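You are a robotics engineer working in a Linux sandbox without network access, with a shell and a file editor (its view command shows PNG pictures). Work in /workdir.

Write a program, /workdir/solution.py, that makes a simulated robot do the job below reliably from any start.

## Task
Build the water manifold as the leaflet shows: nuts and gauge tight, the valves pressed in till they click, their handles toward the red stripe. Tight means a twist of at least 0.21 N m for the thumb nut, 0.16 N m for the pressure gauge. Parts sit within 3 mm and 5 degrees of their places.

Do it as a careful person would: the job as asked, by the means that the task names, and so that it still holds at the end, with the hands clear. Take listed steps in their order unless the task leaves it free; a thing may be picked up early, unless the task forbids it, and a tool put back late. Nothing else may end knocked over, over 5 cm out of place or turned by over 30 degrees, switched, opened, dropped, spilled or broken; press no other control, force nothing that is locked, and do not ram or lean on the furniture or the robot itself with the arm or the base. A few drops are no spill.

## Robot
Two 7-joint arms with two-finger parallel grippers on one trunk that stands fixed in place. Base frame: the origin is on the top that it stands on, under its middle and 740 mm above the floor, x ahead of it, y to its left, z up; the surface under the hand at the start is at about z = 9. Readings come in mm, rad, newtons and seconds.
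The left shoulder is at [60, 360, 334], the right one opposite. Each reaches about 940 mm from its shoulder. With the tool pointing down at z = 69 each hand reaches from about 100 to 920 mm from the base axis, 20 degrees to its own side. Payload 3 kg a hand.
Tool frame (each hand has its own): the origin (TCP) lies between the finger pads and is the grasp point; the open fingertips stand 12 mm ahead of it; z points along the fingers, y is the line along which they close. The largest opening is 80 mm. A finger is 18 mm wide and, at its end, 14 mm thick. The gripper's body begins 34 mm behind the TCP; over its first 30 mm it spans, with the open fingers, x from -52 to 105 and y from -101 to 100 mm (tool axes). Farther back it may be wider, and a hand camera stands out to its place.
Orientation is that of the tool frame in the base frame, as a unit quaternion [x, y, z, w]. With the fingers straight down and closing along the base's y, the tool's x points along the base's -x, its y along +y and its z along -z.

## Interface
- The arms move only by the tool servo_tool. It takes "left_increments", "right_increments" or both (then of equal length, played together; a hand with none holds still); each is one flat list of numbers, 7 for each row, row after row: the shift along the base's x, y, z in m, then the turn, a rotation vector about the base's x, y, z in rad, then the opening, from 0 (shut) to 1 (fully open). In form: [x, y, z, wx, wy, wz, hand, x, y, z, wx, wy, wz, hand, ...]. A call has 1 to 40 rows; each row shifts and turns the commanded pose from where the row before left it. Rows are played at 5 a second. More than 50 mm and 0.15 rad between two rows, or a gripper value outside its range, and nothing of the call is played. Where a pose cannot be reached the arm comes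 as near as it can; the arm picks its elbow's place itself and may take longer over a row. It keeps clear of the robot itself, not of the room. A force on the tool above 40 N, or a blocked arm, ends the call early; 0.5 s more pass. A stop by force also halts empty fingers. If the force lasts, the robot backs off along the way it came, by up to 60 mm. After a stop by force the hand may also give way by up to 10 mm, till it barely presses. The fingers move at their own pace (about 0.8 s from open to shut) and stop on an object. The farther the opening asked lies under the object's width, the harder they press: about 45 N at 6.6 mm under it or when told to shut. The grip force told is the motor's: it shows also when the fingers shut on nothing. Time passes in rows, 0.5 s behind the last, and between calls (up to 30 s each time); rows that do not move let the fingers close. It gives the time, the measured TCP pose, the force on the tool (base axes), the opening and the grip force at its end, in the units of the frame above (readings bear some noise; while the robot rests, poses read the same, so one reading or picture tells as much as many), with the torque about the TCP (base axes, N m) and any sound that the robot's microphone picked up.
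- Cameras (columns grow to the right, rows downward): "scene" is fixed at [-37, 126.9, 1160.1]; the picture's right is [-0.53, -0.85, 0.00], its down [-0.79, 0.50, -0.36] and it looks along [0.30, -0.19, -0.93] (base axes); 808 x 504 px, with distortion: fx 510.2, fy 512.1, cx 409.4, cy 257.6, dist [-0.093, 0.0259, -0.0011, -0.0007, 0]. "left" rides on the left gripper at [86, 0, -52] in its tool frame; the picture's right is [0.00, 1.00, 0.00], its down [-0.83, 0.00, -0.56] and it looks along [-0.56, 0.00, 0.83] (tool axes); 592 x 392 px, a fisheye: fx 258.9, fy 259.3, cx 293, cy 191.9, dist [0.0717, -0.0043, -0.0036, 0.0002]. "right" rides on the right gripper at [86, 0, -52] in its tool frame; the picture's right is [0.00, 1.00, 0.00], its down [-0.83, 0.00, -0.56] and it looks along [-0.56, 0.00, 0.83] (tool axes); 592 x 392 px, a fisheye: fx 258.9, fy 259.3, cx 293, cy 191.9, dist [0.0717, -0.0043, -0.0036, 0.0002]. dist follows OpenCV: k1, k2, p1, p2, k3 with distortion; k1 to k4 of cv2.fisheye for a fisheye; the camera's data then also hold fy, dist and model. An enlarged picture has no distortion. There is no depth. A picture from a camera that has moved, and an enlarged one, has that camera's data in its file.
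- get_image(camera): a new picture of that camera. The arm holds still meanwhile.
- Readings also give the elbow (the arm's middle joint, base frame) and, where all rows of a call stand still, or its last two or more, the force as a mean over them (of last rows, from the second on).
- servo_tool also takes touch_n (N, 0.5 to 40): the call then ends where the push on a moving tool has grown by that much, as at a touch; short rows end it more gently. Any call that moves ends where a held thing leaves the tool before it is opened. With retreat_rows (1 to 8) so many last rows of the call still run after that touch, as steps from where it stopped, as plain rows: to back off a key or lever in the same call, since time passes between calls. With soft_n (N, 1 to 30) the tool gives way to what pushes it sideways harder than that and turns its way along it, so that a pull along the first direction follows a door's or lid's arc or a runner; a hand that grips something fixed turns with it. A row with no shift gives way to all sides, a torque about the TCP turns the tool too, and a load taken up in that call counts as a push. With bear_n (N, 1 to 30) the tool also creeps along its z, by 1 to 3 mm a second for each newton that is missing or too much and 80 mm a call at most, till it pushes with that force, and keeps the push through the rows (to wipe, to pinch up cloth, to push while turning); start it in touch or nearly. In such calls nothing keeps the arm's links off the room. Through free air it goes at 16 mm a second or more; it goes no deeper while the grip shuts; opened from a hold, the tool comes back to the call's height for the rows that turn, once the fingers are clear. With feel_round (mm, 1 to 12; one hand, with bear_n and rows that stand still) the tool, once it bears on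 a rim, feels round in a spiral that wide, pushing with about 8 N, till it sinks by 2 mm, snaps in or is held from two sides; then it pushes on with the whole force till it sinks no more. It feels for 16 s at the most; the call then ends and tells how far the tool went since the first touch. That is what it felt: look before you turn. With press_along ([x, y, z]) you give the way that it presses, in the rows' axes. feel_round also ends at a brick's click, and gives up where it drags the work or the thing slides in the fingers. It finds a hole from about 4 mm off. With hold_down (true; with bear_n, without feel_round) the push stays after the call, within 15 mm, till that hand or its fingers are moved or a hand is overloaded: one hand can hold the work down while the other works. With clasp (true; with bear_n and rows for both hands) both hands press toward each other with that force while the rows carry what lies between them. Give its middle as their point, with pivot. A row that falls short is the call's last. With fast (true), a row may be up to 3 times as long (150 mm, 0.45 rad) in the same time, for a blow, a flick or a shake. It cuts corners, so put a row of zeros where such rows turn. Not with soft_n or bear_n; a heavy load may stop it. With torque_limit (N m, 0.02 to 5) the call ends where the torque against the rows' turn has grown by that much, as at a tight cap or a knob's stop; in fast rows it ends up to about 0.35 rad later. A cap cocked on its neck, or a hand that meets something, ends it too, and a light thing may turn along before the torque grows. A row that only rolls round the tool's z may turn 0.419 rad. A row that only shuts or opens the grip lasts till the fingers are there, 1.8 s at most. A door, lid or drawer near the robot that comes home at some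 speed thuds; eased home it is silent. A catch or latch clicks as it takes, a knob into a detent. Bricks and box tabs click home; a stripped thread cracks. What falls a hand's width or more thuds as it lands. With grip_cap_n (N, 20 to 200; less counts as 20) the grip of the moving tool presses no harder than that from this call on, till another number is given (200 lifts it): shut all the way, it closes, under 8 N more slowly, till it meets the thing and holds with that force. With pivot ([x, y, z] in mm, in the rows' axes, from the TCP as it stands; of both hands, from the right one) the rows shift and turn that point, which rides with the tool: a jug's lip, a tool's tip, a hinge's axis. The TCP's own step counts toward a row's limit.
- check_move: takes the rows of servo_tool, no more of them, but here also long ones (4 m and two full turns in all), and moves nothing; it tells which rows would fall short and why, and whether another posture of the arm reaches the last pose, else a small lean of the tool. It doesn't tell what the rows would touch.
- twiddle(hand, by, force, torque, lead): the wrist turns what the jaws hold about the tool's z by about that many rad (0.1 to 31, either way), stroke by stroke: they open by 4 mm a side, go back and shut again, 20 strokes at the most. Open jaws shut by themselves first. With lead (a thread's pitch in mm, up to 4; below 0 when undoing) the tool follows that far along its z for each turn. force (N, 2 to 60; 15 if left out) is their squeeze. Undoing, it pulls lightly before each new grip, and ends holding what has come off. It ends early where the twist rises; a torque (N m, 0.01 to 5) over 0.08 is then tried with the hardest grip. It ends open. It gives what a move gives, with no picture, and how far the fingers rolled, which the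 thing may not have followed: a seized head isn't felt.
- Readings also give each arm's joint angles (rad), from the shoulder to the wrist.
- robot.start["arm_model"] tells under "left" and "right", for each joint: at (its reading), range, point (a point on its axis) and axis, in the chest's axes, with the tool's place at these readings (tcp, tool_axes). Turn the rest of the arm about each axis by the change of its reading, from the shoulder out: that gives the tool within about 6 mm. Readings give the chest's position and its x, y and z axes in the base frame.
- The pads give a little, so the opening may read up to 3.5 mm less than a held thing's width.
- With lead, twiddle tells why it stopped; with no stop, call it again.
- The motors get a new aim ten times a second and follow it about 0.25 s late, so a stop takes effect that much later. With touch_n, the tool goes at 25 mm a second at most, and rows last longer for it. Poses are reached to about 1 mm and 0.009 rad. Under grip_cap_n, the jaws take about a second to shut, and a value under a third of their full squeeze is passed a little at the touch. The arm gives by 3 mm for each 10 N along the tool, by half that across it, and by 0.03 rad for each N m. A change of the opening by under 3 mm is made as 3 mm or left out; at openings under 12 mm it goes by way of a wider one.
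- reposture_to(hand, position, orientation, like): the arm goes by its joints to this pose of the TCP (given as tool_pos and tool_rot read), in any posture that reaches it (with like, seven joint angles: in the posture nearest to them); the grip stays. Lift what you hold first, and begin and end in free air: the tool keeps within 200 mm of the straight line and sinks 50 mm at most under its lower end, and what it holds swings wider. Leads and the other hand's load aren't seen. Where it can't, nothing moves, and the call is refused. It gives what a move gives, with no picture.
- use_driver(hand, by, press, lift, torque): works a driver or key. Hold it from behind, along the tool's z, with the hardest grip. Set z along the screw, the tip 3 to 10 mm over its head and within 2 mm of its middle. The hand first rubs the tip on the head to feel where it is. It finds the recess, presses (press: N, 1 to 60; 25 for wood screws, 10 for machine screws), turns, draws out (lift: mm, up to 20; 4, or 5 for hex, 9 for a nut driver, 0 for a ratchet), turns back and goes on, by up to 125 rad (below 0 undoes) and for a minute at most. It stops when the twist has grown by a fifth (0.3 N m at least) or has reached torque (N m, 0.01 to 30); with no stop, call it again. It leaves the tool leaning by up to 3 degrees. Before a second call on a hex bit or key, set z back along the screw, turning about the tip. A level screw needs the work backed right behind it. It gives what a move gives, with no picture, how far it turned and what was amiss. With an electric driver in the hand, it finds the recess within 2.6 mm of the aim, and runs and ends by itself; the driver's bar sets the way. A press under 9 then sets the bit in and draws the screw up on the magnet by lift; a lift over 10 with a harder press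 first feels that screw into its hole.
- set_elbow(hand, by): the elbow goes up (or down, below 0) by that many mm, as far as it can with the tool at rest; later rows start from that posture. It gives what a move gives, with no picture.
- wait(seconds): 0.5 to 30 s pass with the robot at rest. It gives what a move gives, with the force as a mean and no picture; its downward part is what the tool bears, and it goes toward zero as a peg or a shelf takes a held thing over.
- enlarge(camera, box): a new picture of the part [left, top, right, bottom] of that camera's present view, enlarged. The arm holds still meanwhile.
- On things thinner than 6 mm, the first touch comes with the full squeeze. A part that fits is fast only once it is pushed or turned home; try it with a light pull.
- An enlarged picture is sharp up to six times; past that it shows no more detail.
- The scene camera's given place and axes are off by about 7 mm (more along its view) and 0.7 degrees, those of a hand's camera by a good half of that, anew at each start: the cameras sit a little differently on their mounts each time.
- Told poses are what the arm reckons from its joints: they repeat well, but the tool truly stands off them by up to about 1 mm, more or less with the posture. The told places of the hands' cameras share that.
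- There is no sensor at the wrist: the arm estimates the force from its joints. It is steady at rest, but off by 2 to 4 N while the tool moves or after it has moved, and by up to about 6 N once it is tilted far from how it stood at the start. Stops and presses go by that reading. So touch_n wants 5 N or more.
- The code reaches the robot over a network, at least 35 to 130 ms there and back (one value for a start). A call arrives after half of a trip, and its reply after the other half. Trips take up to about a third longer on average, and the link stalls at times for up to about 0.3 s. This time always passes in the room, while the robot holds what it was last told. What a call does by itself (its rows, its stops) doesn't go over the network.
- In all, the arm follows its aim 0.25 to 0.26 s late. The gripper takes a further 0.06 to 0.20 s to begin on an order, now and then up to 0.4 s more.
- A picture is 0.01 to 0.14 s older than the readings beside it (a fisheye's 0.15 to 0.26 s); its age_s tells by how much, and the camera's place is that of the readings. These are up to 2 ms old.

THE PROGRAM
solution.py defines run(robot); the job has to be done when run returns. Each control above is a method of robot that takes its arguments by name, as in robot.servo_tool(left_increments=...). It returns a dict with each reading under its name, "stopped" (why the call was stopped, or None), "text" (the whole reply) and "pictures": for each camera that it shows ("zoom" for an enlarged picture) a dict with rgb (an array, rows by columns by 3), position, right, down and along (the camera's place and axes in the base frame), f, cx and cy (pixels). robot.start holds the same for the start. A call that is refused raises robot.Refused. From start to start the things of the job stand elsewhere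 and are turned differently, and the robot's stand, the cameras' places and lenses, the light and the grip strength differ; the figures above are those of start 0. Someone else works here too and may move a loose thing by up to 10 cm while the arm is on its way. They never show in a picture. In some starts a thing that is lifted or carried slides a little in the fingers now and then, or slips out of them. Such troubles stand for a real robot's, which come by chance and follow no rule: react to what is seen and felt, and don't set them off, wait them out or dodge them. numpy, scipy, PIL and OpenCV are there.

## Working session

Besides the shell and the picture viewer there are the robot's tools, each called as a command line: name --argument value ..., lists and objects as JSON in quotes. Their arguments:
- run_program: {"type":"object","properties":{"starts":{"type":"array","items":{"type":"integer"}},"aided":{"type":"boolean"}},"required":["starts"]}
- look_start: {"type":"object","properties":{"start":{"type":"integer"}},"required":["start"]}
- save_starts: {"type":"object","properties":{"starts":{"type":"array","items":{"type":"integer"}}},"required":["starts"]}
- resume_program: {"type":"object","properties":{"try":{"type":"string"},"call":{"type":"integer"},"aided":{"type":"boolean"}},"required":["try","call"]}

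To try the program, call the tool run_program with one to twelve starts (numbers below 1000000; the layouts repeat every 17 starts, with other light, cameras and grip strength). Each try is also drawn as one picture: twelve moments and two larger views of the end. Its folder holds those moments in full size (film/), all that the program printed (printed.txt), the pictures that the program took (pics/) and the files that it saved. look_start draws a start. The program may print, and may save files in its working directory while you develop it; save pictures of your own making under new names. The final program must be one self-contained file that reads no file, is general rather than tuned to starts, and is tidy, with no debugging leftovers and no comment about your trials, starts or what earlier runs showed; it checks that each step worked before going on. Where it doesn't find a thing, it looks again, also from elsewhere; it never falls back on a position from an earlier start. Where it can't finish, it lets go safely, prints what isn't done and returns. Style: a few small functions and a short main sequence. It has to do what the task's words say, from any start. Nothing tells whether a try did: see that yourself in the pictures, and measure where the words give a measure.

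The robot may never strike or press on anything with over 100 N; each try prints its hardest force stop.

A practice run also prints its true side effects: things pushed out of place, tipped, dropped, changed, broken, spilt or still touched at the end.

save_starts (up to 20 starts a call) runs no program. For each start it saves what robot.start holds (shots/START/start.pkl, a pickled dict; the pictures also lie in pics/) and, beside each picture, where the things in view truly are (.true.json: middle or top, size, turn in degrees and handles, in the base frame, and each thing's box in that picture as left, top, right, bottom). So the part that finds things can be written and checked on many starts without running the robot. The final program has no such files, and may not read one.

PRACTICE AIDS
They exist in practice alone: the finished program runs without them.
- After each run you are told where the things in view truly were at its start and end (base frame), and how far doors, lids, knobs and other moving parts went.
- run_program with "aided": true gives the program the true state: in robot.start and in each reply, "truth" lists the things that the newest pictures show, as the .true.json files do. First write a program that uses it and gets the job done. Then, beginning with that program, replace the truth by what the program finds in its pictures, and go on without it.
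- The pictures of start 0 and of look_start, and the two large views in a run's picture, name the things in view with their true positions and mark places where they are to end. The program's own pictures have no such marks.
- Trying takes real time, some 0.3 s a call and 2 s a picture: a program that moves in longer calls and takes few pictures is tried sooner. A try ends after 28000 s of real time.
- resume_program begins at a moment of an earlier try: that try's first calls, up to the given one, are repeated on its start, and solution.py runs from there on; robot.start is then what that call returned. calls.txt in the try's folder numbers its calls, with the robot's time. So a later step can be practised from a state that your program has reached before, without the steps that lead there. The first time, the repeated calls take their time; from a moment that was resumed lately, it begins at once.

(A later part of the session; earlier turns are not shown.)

```bash
cd /workdir && wc -l src/*.py && cat build.sh && nproc && free -g
```

```text
   92 src/arm.py
  162 src/find.py
  111 src/geom.py
   70 src/kin.py
  127 src/main.py
  145 src/move.py
  155 src/plan.py
  131 src/see.py
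   76 src/shapes.py
  104 src/view.py
  178 src/work.py
 1351 total
#!/bin/bash
# usage: build.sh [extra dev files]
cd /workdir
for f in geom shapes view see kin arm move find plan work main; do [ -f src/$f.py ] && cat src/$f.py; done > solution.py
for f in $([ $# -gt 0 ] && echo devlog.py) "$@"; do cat $f >> solution.py; done
python3 -c "import ast;ast.parse(open('/workdir/solution.py').read())"
2
               total        used        free      shared  buff/cache   available
Mem:               3           0           3           0           0           3
Swap:              0           0           0
```

```bash
cd /workdir && cat src/geom.py src/shapes.py src/view.py
```

```text
import contextlib
import dataclasses
import functools
import itertools
import math

import cv2
import numpy as np
from scipy import ndimage
from scipy.optimize import least_squares
from scipy.sparse.csgraph import dijkstra
from scipy.spatial import ConvexHull
from scipy.spatial.transform import Rotation

# ---------------------------------------------------------------- poses (4x4, mm)

X, Y, Z = np.eye(3)


def pose(p=(0, 0, 0), turn=(0, 0, 0)):
    """Pose from a position and a rotation vector or matrix."""
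    T = np.eye(4)
    turn = np.asarray(turn, float)
    T[:3, :3] = turn if turn.ndim == 2 else cv2.Rodrigues(turn.copy())[0]
    T[:3, 3] = p
    return T


def shift(x=0.0, y=0.0, z=0.0):
    return pose((x, y, z))


def spin(axis, angle):
    return pose(turn=np.asarray(axis) * angle)


def inv(T):
    return pose(-T[:3, 3] @ T[:3, :3], T[:3, :3].T)


def apply(T, points):
    return np.asarray(points, float) @ T[:3, :3].T + T[:3, 3]


def rotvec(T):
    return Rotation.from_matrix(T[:3, :3]).as_rotvec()


def unit(v):
    return v / np.maximum(np.linalg.norm(v, axis=-1, keepdims=True), 1e-9)


def heading(v):
    return math.atan2(v[1], v[0])


def apart(A, B):
    """Distance (mm) and angle (rad) between two poses."""
    return np.linalg.norm(A[:3, 3] - B[:3, 3]), np.linalg.norm(rotvec(inv(A) @ B))


# ---------------------------------------------------------------- shapes


class Solid:
    """A convex piece of a thing, of one colour."""

    def __init__(self, colour, points):
        self.colour, self.hull = colour, ConvexHull(points)
        self.points = self.hull.points[self.hull.vertices]
        self.planes = np.unique(self.hull.equations.round(4), axis=0)
        self.centre = self.points.mean(0)
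        self.radius = np.linalg.norm(self.points - self.centre, axis=1).max()

    def height(self, points):
        """How far the points stand over each face."""
        return points @ self.planes[:, :3].T + self.planes[:, 3]

    def entry(self, eye, rays):
        """How far along each ray the solid begins (inf: missed)."""
        speed = rays @ self.planes[:, :3].T
        t = -self.height(eye) / np.where(np.abs(speed) < 1e-9, 1e-9, speed)
        near, far = np.where(speed < 0, t, 0).max(1), np.where(speed >= 0, t, np.inf).min(1)
        return np.where(near < far, near, np.inf)

    def outline(self, eye, step):
        """Points on the outline as seen from eye, and the outward directions there."""
        front = self.hull.equations @ [*eye, 1] > 0
        face, corner = np.nonzero(front[:, None] & ~front[self.hull.neighbors])
        a, b = (self.hull.points[self.hull.simplices[face, (corner + k) % 3]] for k in (1, 2))
        out = np.cross(b - a, unit((a + b) / 2 - eye))
        lengths = np.linalg.norm(out, axis=1) + 1e-9
        ends = np.cumsum(lengths)
        s = np.arange(step / 2, lengths.sum(), step)
        i = np.searchsorted(ends, s)
        points = b[i] + (a - b)[i] * ((ends[i] - s) / lengths[i])[:, None]
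        return points, unit(out[i]) * np.sign(((points - self.centre) * out[i]).sum(1, keepdims=True))


def box(colour, x, y, z, bevel=0.0):
    corners = np.array(list(itertools.product(x, y, z)), float)
    inward = np.sign(corners.mean(0) - corners) * bevel
    return Solid(colour, np.vstack([corners + inward * (1 - axis) for axis in np.eye(3)]))


def rod(colour, width, span, at=(0, 0), along=2, bevel=0.0, sides=28):
    angles = np.arange(sides) * 2 * np.pi / sides
    rings = [(width / 2, span[0] + bevel), (width / 2, span[1] - bevel),
             (width / 2 - bevel, span[0]), (width / 2 - bevel, span[1])]
    points = [(at[0] + r * np.cos(a), at[1] + r * np.sin(a), h) for r, h in rings for a in angles]
    return Solid(colour, np.roll(points, along + 1, axis=1))


def gaps(shape, poses, things, far=60.0):
    """The room (mm, at most far) between a shape at each of its poses and the things."""
    poses = np.asarray(poses).reshape(-1, 4, 4)
    room = np.full(len(poses), float(far))
    for solids, T in things:
        M = inv(T) @ poses
        for a in shape:
            centres = M[:, :3, :3] @ a.centre + M[:, :3, 3]
            for b in solids:
                near = b.height(centres).max(-1) - a.radius < room
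                if near.any():
                    R, t = M[near, :3, :3], M[near, None, :3, 3]
                    split = np.maximum(b.height(a.points @ R.swapaxes(1, 2) + t).min(1).max(1),
                                       a.height((b.points - t) @ R).min(1).max(1))
                    room[near] = np.minimum(room[near], split)
    return room


@functools.cache
def hand_shape(gap, back=0):
    """Fingers, body, camera and wrist in the tool frame, with the space they pass as they draw back that far."""
    profile = [(9, 0, 12), (9, 14, 12), (9, 14, -2), (11, 0, -34), (11, 27, -34)]
    shape = [Solid(None, [(sx * x, sy * (gap / 2 + y), z) for x, y, z in profile for sx in (1, -1)]) for sy in (1, -1)]
    shape += [box(None, (-52, 34), (-102, 102), (-105, -34), 5), box(None, (20, 120), (-20, 20), (-105, -34), 3),
              rod(None, 100, (-260, -100), sides=12)]
    return [Solid(None, np.vstack([solid.points, solid.points - back * Z])) for solid in shape]


def bar_shape(colour):
    shape = [box(colour, (-14.6, 14.6), (-160, 159.5), (0.2, 29.7), 0.6),
             rod("brass", 26.2, (159.5, 167.5), (15, 0), 1), rod("brass", 20.6, (167.5, 185.2), (15, 0), 1, 0.7)]
    shape += [box(colour, (-18.5, 18.5), (y - 3, y + 3), (0.2, 30.8), 0.4) for y in (-118.7, 118.7)]
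    for y in PORTS:
        shape += [rod(colour, 28, (29.7, 45), (0, y), bevel=0.5), rod("bore", 15.9, (44.9, 45.05), (0, y))]
    if colour == "blue":
        shape += [rod("brass", 24.6, (29.7, 45.3), (0, GAUGE_PORT), bevel=0.5),
                  rod("bore", 12.2, (45.2, 45.35), (0, GAUGE_PORT))]
    return shape


def valve_shape(colour):
    return [rod("brass", 15.3, (0, 14.7), bevel=1), rod("brass", 24.5, (14.7, 19)),
            box(colour, (-11.7, 11.7), (-11.7, 11.7), (19, 50.5), 1.2), rod(colour, 22, (50.5, 66.8), bevel=1),
            rod("pale", 18, (66.8, 67)), rod(colour, 10, (67, 67.05)), rod("brass", 8.5, (11.7, 18), (0, 35), 0),
            box("pale", (18, 23.8), (-5.3, 5.3), (20, 54.6), 0.8)]


def plate_shape():
    """x runs from the red stripe to the blue one, y toward the inlets."""
    shape = [box("grey", (-103, 103), (-190, 190), (0, 18)),
             box("blue", (70.2, 91.8), (-19.8, 109.8), (18, 18.1)), box("red", (-91.8, -70.2), (-19.8, 109.8), (18, 18.1))]
    for y in STUDS:
        span = (y - 11.8, y + 11.8)
        shape += [box("dark", x, span, (18, top), 0.6) for x, top in
                  [((-69.8, 69.8), 26.2), ((-29.1, 29.1), 43.7), ((61, 69.7), 43.7), ((-69.7, -61), 43.7)]]
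        shape.append(rod("pale", 8.2, (43.7, 79.5), (0, y), bevel=1))
    return shape


STUDS, PORTS, GAUGE_PORT = (135.0, -135.0), (91.8, 35.8, -20.2), -83.3
PLATE = plate_shape()
STRAP = [box("pale", (-67.8, 67.8), (-12, 12), (16.8, 16.9)), box("pale", (-61.8, 61.8), (-12, 12), (8.8, 8.9)),
         box("steel", (-67.8, 67.8), (-12, 12), (8.9, 16.8)), rod("bore", 9.4, (8.75, 16.95)),
         box("steel", (61.8, 67.8), (-12, 12), (0, 8.9)), box("steel", (-67.8, -61.8), (-12, 12), (0, 8.9))]
NUT = [rod("brass", 17, (0, 7)), rod("dark", 31.3, (7, 18.9), bevel=0.3)]
GAUGE = [rod("brass", 11.5, (0, 8)), rod("brass", 19, (8, 19.5)), rod("pale", 49, (19.5, 19.6)),
         rod("steel", 50, (19.6, 41.7)), rod("pale", 49.4, (41.7, 41.8))]
BLOCK = [box("brown", (-108, 108), (-108, 108), (0, 20))]
LEAFLET = [Solid("print", [(x, y, z) for x, z in [(0, 0), (134, 265), (193, 0)] for y in (-210, 210)])]
TABLE = [box("wood", (-2000, 2000), (-2000, 2000), (-100, 0))]
WALLS = [box(None, (480, 900), (-2000, 2000), (0, 1500)), box(None, (-1000, 900), (-1200, -800), (0, 1500))]
POLE = [rod(None, 104, (0, 60), sides=12), box(None, (-120, 72), (-36, 36), (60, 122)),
        box(None, (-200, 25), (-45, 45), (122, 1200))]
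FOOT = [rod(None, 150, (0, 140), sides=16), box(None, (-155, 0), (-95, 95), (0, 140)), rod(None, 120, (140, 390), sides=16)]


# ---------------------------------------------------------------- pictures

TONES = {"red": (162, 52, 47), "blue": (57, 92, 137), "brass": (182, 142, 57), "pale": (207, 200, 192),
         "dark": (67, 65, 64), "brown": (132, 102, 72), "bore": (32, 32, 34), "print": (200, 195, 188),
         "grey": (142, 142, 138), "wood": (202, 177, 132)}


class View:
    """One picture with the pose of its camera."""

    def __init__(self, picture, mount=np.eye(4)):
        axes = np.array([picture["right"], picture["down"], picture["along"]]).T
        self.told = pose(picture["position"], Rotation.from_matrix(axes).as_matrix())
        self.T = self.told @ mount
        self.rgb = picture["rgb"]
        self.soft = cv2.GaussianBlur(self.rgb.astype(np.float32), (0, 0), 0.8) + 12
        self.f = np.array([picture["f"], picture.get("fy", picture["f"])])
        self.centre = np.array([picture["cx"], picture["cy"]])
        self.dist = picture["dist"] if picture.get("model") == "fisheye" else None

    def bend(self, angle):
        """Image radius, in focal lengths, of a ray this far off the axis."""
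        if self.dist is None:
            return np.tan(np.minimum(angle, 1.5))
        return angle * np.polyval([*self.dist[::-1], 1], np.minimum(angle, 1.5) ** 2)

    def project(self, points, camera=None):
        p = apply(inv(self.T if camera is None else camera), points)
        r = np.hypot(p[..., 0], p[..., 1]) + 1e-9
        return self.centre + self.f * p[..., :2] * (self.bend(np.arctan2(r, p[..., 2])) / r)[..., None]

    def rays(self, pixels):
        q = (np.asarray(pixels, float) - self.centre) / self.f
        angles = np.linspace(0, 1.5, 1500)
        angle = np.interp(np.linalg.norm(q, axis=-1), self.bend(angles), angles)[..., None]
        return np.concatenate([unit(q) * np.sin(angle), np.cos(angle)], -1) @ self.T[:3, :3].T

    def on_level(self, pixels, z):
        rays = self.rays(pixels)
        return self.T[:3, 3] + rays * ((z - self.T[2, 3]) / rays[..., 2:])

    def inside(self, pixels, margin=2):
        return ((pixels > margin) & (pixels < np.array(self.rgb.shape[1::-1]) - margin - 1)).all(-1)

    def sample(self, image, pixels):
        return cv2.remap(image, pixels.astype(np.float32), None, cv2.INTER_LINEAR, borderMode=cv2.BORDER_REPLICATE)


def first_hit(things, eye, rays):
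    """The depth and the solid that each ray meets first; eye is one point, or one for each ray."""
    depth, met = np.full(len(rays), np.inf), np.full(len(rays), None)
    for solids, T in things:
        origins, ways = np.broadcast_arrays(apply(inv(T), eye), rays @ T[:3, :3])
        for solid in solids:
            towards = solid.centre - origins
            i = np.flatnonzero((towards ** 2).sum(1) - (towards * ways).sum(1) ** 2 < solid.radius ** 2)
            if len(i):
                entry = solid.entry(origins[i], ways[i])
                nearer = entry < depth[i]
                depth[i[nearer]], met[i[nearer]] = entry[nearer], solid
    return depth, met


def visible_outline(view, shape, T, others, step):
    """Outline points that nothing hides, their outward directions, and how the colour changes there."""
    eye, things = view.T[:3, 3], [(shape, T), *others]
    rims = [(solid, *solid.outline(apply(inv(T), eye), step)) for solid in shape if solid.colour in TONES]
    points, out = (np.vstack([rim[k] for rim in rims]) for k in (1, 2))
    owner, depth = np.concatenate([[rim[0]] * len(rim[1]) for rim in rims]), np.linalg.norm(apply(T, points) - eye, axis=1)
    (near, on), (next_to, beside) = (first_hit(things, eye, unit(apply(T, points + side * out) - eye)) for side in (-0.2, 1))
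    own, other = (np.array([solid.colour if solid else "wood" for solid in solids], object) for solids in (owner, beside))
    keep = (view.inside(view.project(apply(T, points)), 4) & ((on == owner) | (near > depth - 1)) & (next_to > depth - 8)
            & (own != other) & np.isin(other, list(TONES)))
    change = np.log([np.divide(TONES[a], TONES[b]) for a, b in zip(own[keep], other[keep])]).reshape(-1, 3)
    return points[keep], out[keep], unit(change - 0.7 * change.mean(1, keepdims=True))


def find_edges(view, shape, T, others, reach, step):
    """For each outline point the nearby place in the picture where its colour ends."""
    points, out, change = visible_outline(view, shape, T, others, step)
    if not len(points):
        return points, np.zeros((0, 2)), np.zeros((0, 2)), np.zeros(0)
    pixels = view.project(apply(T, points))
    per_mm = view.project(apply(T, points + out)) - pixels
    scale = np.linalg.norm(per_mm, axis=1)
    n = int(np.clip(reach * np.median(scale), 3, 40)) + 3
    offsets = np.arange(-n, n + 1)
    lines = view.sample(view.soft, pixels[:, None] + offsets[None, :, None] * unit(per_mm)[:, None])
    fall = -np.gradient(np.einsum("ijk,ik->ij", np.log(lines), change), axis=1)
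    best = (fall * (1 - 0.5 * (offsets / n) ** 2))[:, 3:-3].argmax(1) + 3
    rows, about = np.arange(len(best))[:, None], best[:, None] + np.arange(-3, 4)
    steps = np.abs(np.diff(lines[rows, about], axis=1)).sum(2) ** 2 + 1e-6
    place = offsets[best] + steps @ np.arange(-2.5, 3) / steps.sum(1)
    a, b, c = fall[rows, about[:, 2:5]].T
    weight = np.clip((b - 0.006) / 0.02, 0, 1) * (b >= np.maximum(a, c))
    return points, pixels + place[:, None] * unit(per_mm), per_mm / scale[:, None] ** 2, weight


def misfit(view, edges, T, camera=None):
    """How far (mm) each outline point lies from the edge that was found for it."""
    points, pixels, normal, _ = edges
    return ((view.project(apply(T, points), camera) - pixels) * normal).sum(1)
```

```bash
cd /workdir && cat src/see.py src/kin.py src/arm.py
```

```text
# ---------------------------------------------------------------- recognising things

COLOURS = ["red", "blue", "brass", "pale", "dark", "brown", "bore", "print"]
SHOWS_AS = {"grey": "pale", "steel": "pale"}
SIGHTS = np.array([(math.cos(2.4 * k) * math.sqrt(1 - z * z), math.sin(2.4 * k) * math.sqrt(1 - z * z), z)
                   for k, z in enumerate(np.linspace(1, -1, 160))])


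def covered(view, things):
    """For each colour the pixels where the things show it, or show something that is no part of the job."""
    height, width = view.rgb.shape[:2]
    pixels = np.stack(np.meshgrid(np.arange(1, width + 2, 3), np.arange(1, height + 2, 3)), -1)
    met = first_hit(things, view.T[:3, 3], view.rays(pixels).reshape(-1, 3))[1]
    masks = np.zeros((len(met), len(COLOURS)), np.uint8)
    for solid in set(met) - {None}:
        colour = SHOWS_AS.get(solid.colour, solid.colour)
        masks[met == solid] = [colour in (None, "print", c) or (c == "print" and colour != "wood") for c in COLOURS]
    masks = ndimage.maximum_filter(masks.reshape(*pixels.shape[:2], -1), (3, 3, 1))
    return masks.repeat(3, 0).repeat(3, 1)[:height, :width] > 0


def colour_maps(view):
    """For each colour how much each pixel speaks for it (1) or against it (-1)."""
    red, green, blue = np.moveaxis(np.log(view.soft), 2, 0)
    tones = np.dstack([(red + green + blue) / 3, red - green, green - blue])
    lit = tones[tones[..., 0] > np.median(tones[..., 0]) - 0.3]
    wood = np.median(lit[lit[:, 2] > np.percentile(lit[:, 2], 97) - 0.13], 0)
    light, redness, yellowness = np.moveaxis(tones - wood, 2, 0)
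    is_red, is_blue = (redness - 0.3) / 0.15, (-redness - yellowness - 0.55) / 0.15
    plain = np.minimum((-yellowness - 0.085) / 0.04, np.minimum(-is_red, -is_blue))
    maps = dict(red=is_red, blue=is_blue, brass=(yellowness - 0.2) / 0.1, bore=(-light - 0.6) / 0.2,
                pale=np.minimum(plain, (light + 0.5) / 0.1), dark=np.minimum(plain + 0.5, (-light - 0.25) / 0.1),
                brown=np.minimum((redness - light / 3 - 0.1) / 0.05, -plain), print=np.max([plain, is_red, is_blue], 0))
    in_circle = view.rays(np.stack(np.meshgrid(*map(np.arange, light.shape[::-1])), -1)) @ view.T[:3, 2] > 0.45
    return np.dstack([maps[c] for c in COLOURS]).clip(-1, 1) * in_circle[..., None]


class Looks:
    """How a shape looks from all sides: points on it with their colours, and a rim of points beside it."""

    def __init__(self, shape, step):
        corners = np.vstack([solid.points for solid in shape])
        self.shape, self.centre = shape, (corners.min(0) + corners.max(0)) / 2
        self.radius = np.linalg.norm(corners - self.centre, axis=1).max()
        colour = max(shape, key=lambda solid: np.prod(np.ptp(solid.points, axis=0))).colour
        self.colour = SHOWS_AS.get(colour, colour)
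        self.corners, self.step = corners[ConvexHull(corners).vertices], step

    @functools.cache
    def seen_from(self, k):
        across = unit(np.cross(SIGHTS[k], (0.31, 0.73, 0.61)))
        steps = np.arange(-self.radius - self.step, self.radius + 2 * self.step, self.step)
        grid = self.centre + steps[:, None, None] * across + steps[:, None] * np.cross(SIGHTS[k], across)
        start = grid.reshape(-1, 3) + 2 * self.radius * SIGHTS[k]
        depth, met = first_hit([(self.shape, np.eye(4))], start, np.tile(-SIGHTS[k], (len(start), 1)))
        on = np.isfinite(depth)
        depth = ndimage.minimum_filter(depth.reshape(grid.shape[:2]), 3).ravel().clip(np.where(on, depth, 0))
        rim = np.isfinite(depth) & ~on
        points = np.vstack([start[i] - depth[i, None] * SIGHTS[k] for i in (on, rim)])
        colours = [solid.colour for solid in met[on]] + [self.colour] * rim.sum()
        weights = [0.2 if solid.colour == "steel" else 1 for solid in met[on]] + [-0.7] * rim.sum()
        return points, np.array([COLOURS.index(SHOWS_AS.get(c, c)) for c in colours]), np.array(weights)

    def match(self, views, poses):
        """For each pose the evidence for it and how much could have been seen, both in whole sights."""
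        evidence, seen = np.zeros((2, len(poses)))
        usual = np.abs(self.seen_from(0)[2]).sum()
        for view in views:
            eyes = np.einsum("ni,nij->nj", view.T[:3, 3] - poses[:, :3, 3], poses[:, :3, :3]) - self.centre
            sights, middles = (eyes @ SIGHTS.T).argmax(1), poses[:, :3, :3] @ self.centre + poses[:, :3, 3]
            worth = np.clip((330 + self.radius ** 2 / 200 - np.linalg.norm((middles - view.T[:3, 3])[:, :2], axis=1)) / 120, 0, 1)
            for k in np.unique(sights[worth > 0]):
                (points, colours, weights), i = self.seen_from(int(k)), (sights == k) & (worth > 0)
                pixels = view.project(points @ poses[i, :3, :3].swapaxes(1, 2) + poses[i, None, :3, 3])
                column, row = np.moveaxis(np.rint(pixels).astype(int), 2, 0)
                inside = view.inside(pixels, 0)
                values = view.maps[row * inside, column * inside, colours] * inside
                evidence[i] += values @ weights * worth[i] / usual
                seen[i] += (values != 0) @ np.abs(weights) * worth[i] / usual
        return evidence, seen

    def moved(self, poses, steps):
        """The poses after shifts (mm) and turns (in 1/50 rad) about the shape's middle."""
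        result = np.array(poses)
        result[..., :3, :3] = Rotation.from_rotvec(steps[..., 3:] / 50).as_matrix() @ poses[..., :3, :3]
        result[..., :3, 3] += (poses - result)[..., :3, :3] @ self.centre + steps[..., :3]
        return result

    def climb(self, views, poses, slack):
        """Improve the match of each pose by small random steps."""
        rng, count = np.random.default_rng(0), len(poses)
        spread = np.repeat([6 + self.radius / 12, min(15, 800 / self.radius)], 3)
        for reach in np.geomspace(1, 0.1, 9):
            steps = rng.normal(size=(count * 24, 6)) * spread * reach @ slack.T
            steps[::24] = 0
            trials = self.moved(np.repeat(poses, 24, 0), steps)
            poses = trials[24 * np.arange(count) + self.match(views, trials)[0].reshape(count, 24).argmax(1)]
        return poses

    def fit(self, views, T, others, slack, reaches=(4, 2, 1.2)):
        """The pose near T whose outline fits the edges in the pictures, and the share of the outline that does."""
        def misfits(x):
            return np.concatenate([misfit(view, found, self.moved(T, slack @ x)) for view, found in zip(views, edges)])

        x = np.zeros(6)
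        for reach in reaches:
            edges = [find_edges(view, self.shape, self.moved(T, slack @ x), others + view.robot, reach, min(self.step / 3, 3))
                     for view in views]
            weights = np.concatenate([found[3] for found in edges])
            if len(weights) < 12:
                return T, 0.0
            x = robust_fit(misfits, x, weights, reach)
        return self.moved(T, slack @ x), float(np.mean(weights * (np.abs(misfits(x)) < reaches[-1] / 2)))


def robust_fit(misfits, x, weights, reach):
    """The small x that makes the weighted misfits least, heeding little those that are far off."""
    for _ in range(3):
        heed = np.sqrt(weights / (1 + (misfits(x) * 3 / reach) ** 2))
        x = least_squares(lambda x: np.concatenate([misfits(x) * heed, 0.1 * x]), x, method="lm", max_nfev=8 * len(x)).x
    return x


def slack_along(T, shares):
    """How freely (0 to 1) a pose may shift along and turn about the axes of T."""
    return np.kron(np.eye(2), T[:3, :3]) * shares


FREE, LEVEL = np.eye(6), np.diag([1, 1, .004, .002, .002, 1])


# ---------------------------------------------------------------- kinematics


class Chain:
    """The joints of one arm."""

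    def __init__(self, model, chest):
        self.at, self.axis = np.array(model["at"]), unit(np.array(model["axis"]) @ chest[:3, :3].T)
        self.point = apply(chest, model["point"])
        self.low, self.high = np.array(model["range"]).T
        self.tool = chest @ pose(model["tcp"], Rotation.from_matrix(np.array(model["tool_axes"]).T).as_matrix())
        self.rest = np.array([0, 0, 0, 2.1, 0, 1.0, (self.low[6] + self.high[6]) / 2])

    def forward(self, q):
        """Tool poses, joint places and joint axes for rows of joint angles."""
        T = np.tile(np.eye(4), (len(q), 1, 1))
        points, axes = [], []
        for axis, point, angle in zip(self.axis, self.point, (q - self.at).T):
            points.append(T[:, :3, :3] @ point + T[:, :3, 3])
            axes.append(T[:, :3, :3] @ axis)
            step = np.tile(np.eye(4), (len(q), 1, 1))
            step[:, :3, :3] = Rotation.from_rotvec(angle[:, None] * axis).as_matrix()
            step[:, :3, 3] = point - step[:, :3, :3] @ point
            T = T @ step
        return T @ self.tool, np.stack(points, 1), np.stack(axes, 1)

    def follow(self, goals, q, rounds=40):
        """Joint angles near q that reach the goals, and whether they do."""
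        q = np.array(q, float)
        for k in range(rounds + 1):
            T, points, axes = self.forward(q)
            turn = Rotation.from_matrix(goals[:, :3, :3] @ T[:, :3, :3].swapaxes(1, 2)).as_rotvec()
            error = np.hstack([(goals - T)[:, :3, 3] / 400, turn])
            if k == rounds:
                return q, np.abs(error).max(1) < 0.003
            J = np.concatenate([np.cross(axes, T[:, None, :3, 3] - points) / 400, axes], 2).swapaxes(1, 2)
            room = np.clip(np.stack([q - self.low, self.high - q]), 0.05, 0.6)
            ease = (k < rounds - 8) * np.clip(
                (self.rest - q) * [.02, 0, .15, 0, .05, 0, .02] + 0.03 * (1 / room[0] - 1 / room[1]), -0.3, 0.3)
            wanted = error[..., None] - J @ ease[..., None]
            move = ease + (J.swapaxes(1, 2) @ np.linalg.solve(J @ J.swapaxes(1, 2) + 1e-3 * np.eye(6), wanted))[..., 0]
            q = np.clip(q + move / np.maximum(1, np.abs(move).max(1, keepdims=True) / 0.4), self.low + .02, self.high - .02)

    def strain(self, q):
        """How awkward a posture is: far from rest, near a limit or nearly stretched."""
        room = np.minimum(q - self.low, self.high - q)
        return ((q - self.rest) ** 2 @ [.1, .1, .3, .1, .15, .1, .05] + (np.maximum(0.35 - room, 0) ** 2).sum(1) * 25
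                + np.maximum(1.0 - q[:, 3], 0) ** 2 * 20)

    def solve(self, goals):
        """The easiest posture for each goal and its strain (inf: out of reach)."""
        goals = np.array(goals).reshape(-1, 4, 4)
        starts = [self.rest + [0, 0, 0, 0, 0, 0, roll] for roll in (-2, 0, 2)]
        starts += [[0.4 * side, 0.3, 0, 2.8, 2.1 * side, 0.1, roll] for side in (-1, 1) for roll in (-2.3, 0.7)]
        seeds = np.repeat(np.array(starts)[:, None], len(goals), 1)
        reach = goals[:, :2, 3] - 150 * goals[:, :2, 2] - self.point[0, :2]
        seeds[..., 0] += np.arctan2(reach[:, 1], reach[:, 0]) * self.axis[0, 2]
        q, reached = self.follow(np.tile(goals, (len(starts), 1, 1)), seeds.reshape(-1, 7))
        strain = np.where(reached, self.strain(q), np.inf).reshape(len(starts), -1)
        return q.reshape(len(starts), -1, 7)[strain.argmin(0), np.arange(len(goals))], strain.min(0)

    def links(self, q):
        """Centres of balls that enclose the arm: seven from the shoulder to the wrist, the wrist, the shoulder."""
        T, points, axes = self.forward(q)
        shoulder, elbow, wrist = points[:, 1], points[:, 3], points[:, 5]
        return np.stack([shoulder + (elbow - shoulder) * k for k in (.3, .65, 1)]
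                        + [elbow + (wrist - elbow) * k for k in (.25, .5, .75, 1)]
                        + [T[:, :3, 3] - k * T[:, :3, 2] for k in (205,)] + [shoulder + k * axes[:, 1] for k in (-60, 60)], 1)


# ---------------------------------------------------------------- the arms

LINK_RADIUS = 68
BALL = [Solid(None, LINK_RADIUS * 1.12 * unit(np.array(list(itertools.product((-1, 0, 1), repeat=3)))))]


class Trouble(Exception):
    """A step did not work."""


class Arm:
    """One arm with its gripper and its camera."""

    def __init__(self, robot, readings, name):
        self.robot, self.readings, self.name = robot, readings, name
        chest = pose(readings["chest position"], np.array(readings["chest axes"]).T)
        self.chain = Chain(readings["arm_model"][name], chest)
        self.foot = (FOOT, shift(*self.chain.point[0, :2]))
        self.lens = View(readings["pictures"][name])
        self.camera = inv(self.T) @ self.lens.told
        self.mount = np.eye(4)
        self.opening = self.gap
        self.load, self.hold, self.width = None, None, 0

    def read(self, what):
        return np.array(self.readings[f"{self.name}_{what}"], float)

    @property
    def T(self):
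        return pose(self.read("tool_pos"), Rotation.from_quat(self.read("tool_rot")).as_matrix())

    @property
    def q(self):
        return self.read("joint angles")

    @property
    def gap(self):
        return float(self.read("finger_gap"))

    def shape(self):
        """The hand and what it holds, in the tool frame."""
        return hand_shape(round(self.gap)) + (self.load.kind.bulk(inv(self.hold)) if self.load else [])

    def body(self, q=None):
        """The whole arm as things, as it stands or in the posture q."""
        q = np.array([self.q if q is None else q])
        return [(self.shape(), self.chain.forward(q)[0][0])] + [(BALL, pose(p)) for p in self.chain.links(q)[0]]

    def call(self, control, **arguments):
        try:
            reply = getattr(self.robot, control)(**arguments)
        except self.robot.Refused as refusal:
            raise Trouble(f"{control} was refused: {refusal}") from None
        self.readings.update(reply)
        return reply

    def play(self, step, turn, count, **guards):
        row = [*np.divide(step, 1000), *turn, min(self.opening / 80, 1)]
        return self.call("servo_tool", **{f"{self.name}_increments": [float(v) for v in row] * count}, **guards)

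    def rest(self, seconds=0.5):
        return self.call("wait", seconds=seconds)

    def grip(self, opening):
        self.opening = opening
        return self.play((0, 0, 0), (0, 0, 0), 3)

    def slide(self, goal, pace=5.0, **guards):
        """Move the tool straight to a pose, pace mm a row; the reply tells of a stop."""
        step, turn = (goal - self.T)[:3, 3], rotvec(goal @ inv(self.T))
        count = int(min(40, max(np.linalg.norm(step) / pace, np.linalg.norm(turn) * 100 / pace) + 1))
        return self.play(step / count, turn / count, count, **guards)

    def swing(self, goal, q):
        """Move by the joints to a pose, in the posture q."""
        reply = self.call("reposture_to", hand=self.name, position=goal[:3, 3].tolist(), like=q.tolist(),
                          orientation=Rotation.from_matrix(goal[:3, :3]).as_quat().tolist())
        if reply["stopped"] or apart(self.T, goal)[0] > 8:
            raise Trouble(f"the {self.name} arm stopped on its way: {reply['stopped']}")

    def picture(self, points=None):
        """A picture from the hand, enlarged on the points if some are given."""
        if points is None:
            return View(self.call("get_image", camera=self.name)["pictures"][self.name], self.mount)
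        pixels = self.lens.project(points, self.T @ self.camera @ self.mount)
        size = np.array(self.lens.rgb.shape[1::-1])
        middle = np.clip((pixels.min(0) + pixels.max(0)) / 2, 30, size - 30)
        half = np.clip(np.ptp(pixels, axis=0) / 2 + 12, 45, 170)
        frame = np.concatenate([np.maximum(middle - half, 0), np.minimum(middle + half, size)])
        return View(self.call("enlarge", camera=self.name, box=[int(v) for v in frame])["pictures"]["zoom"], self.mount)
```

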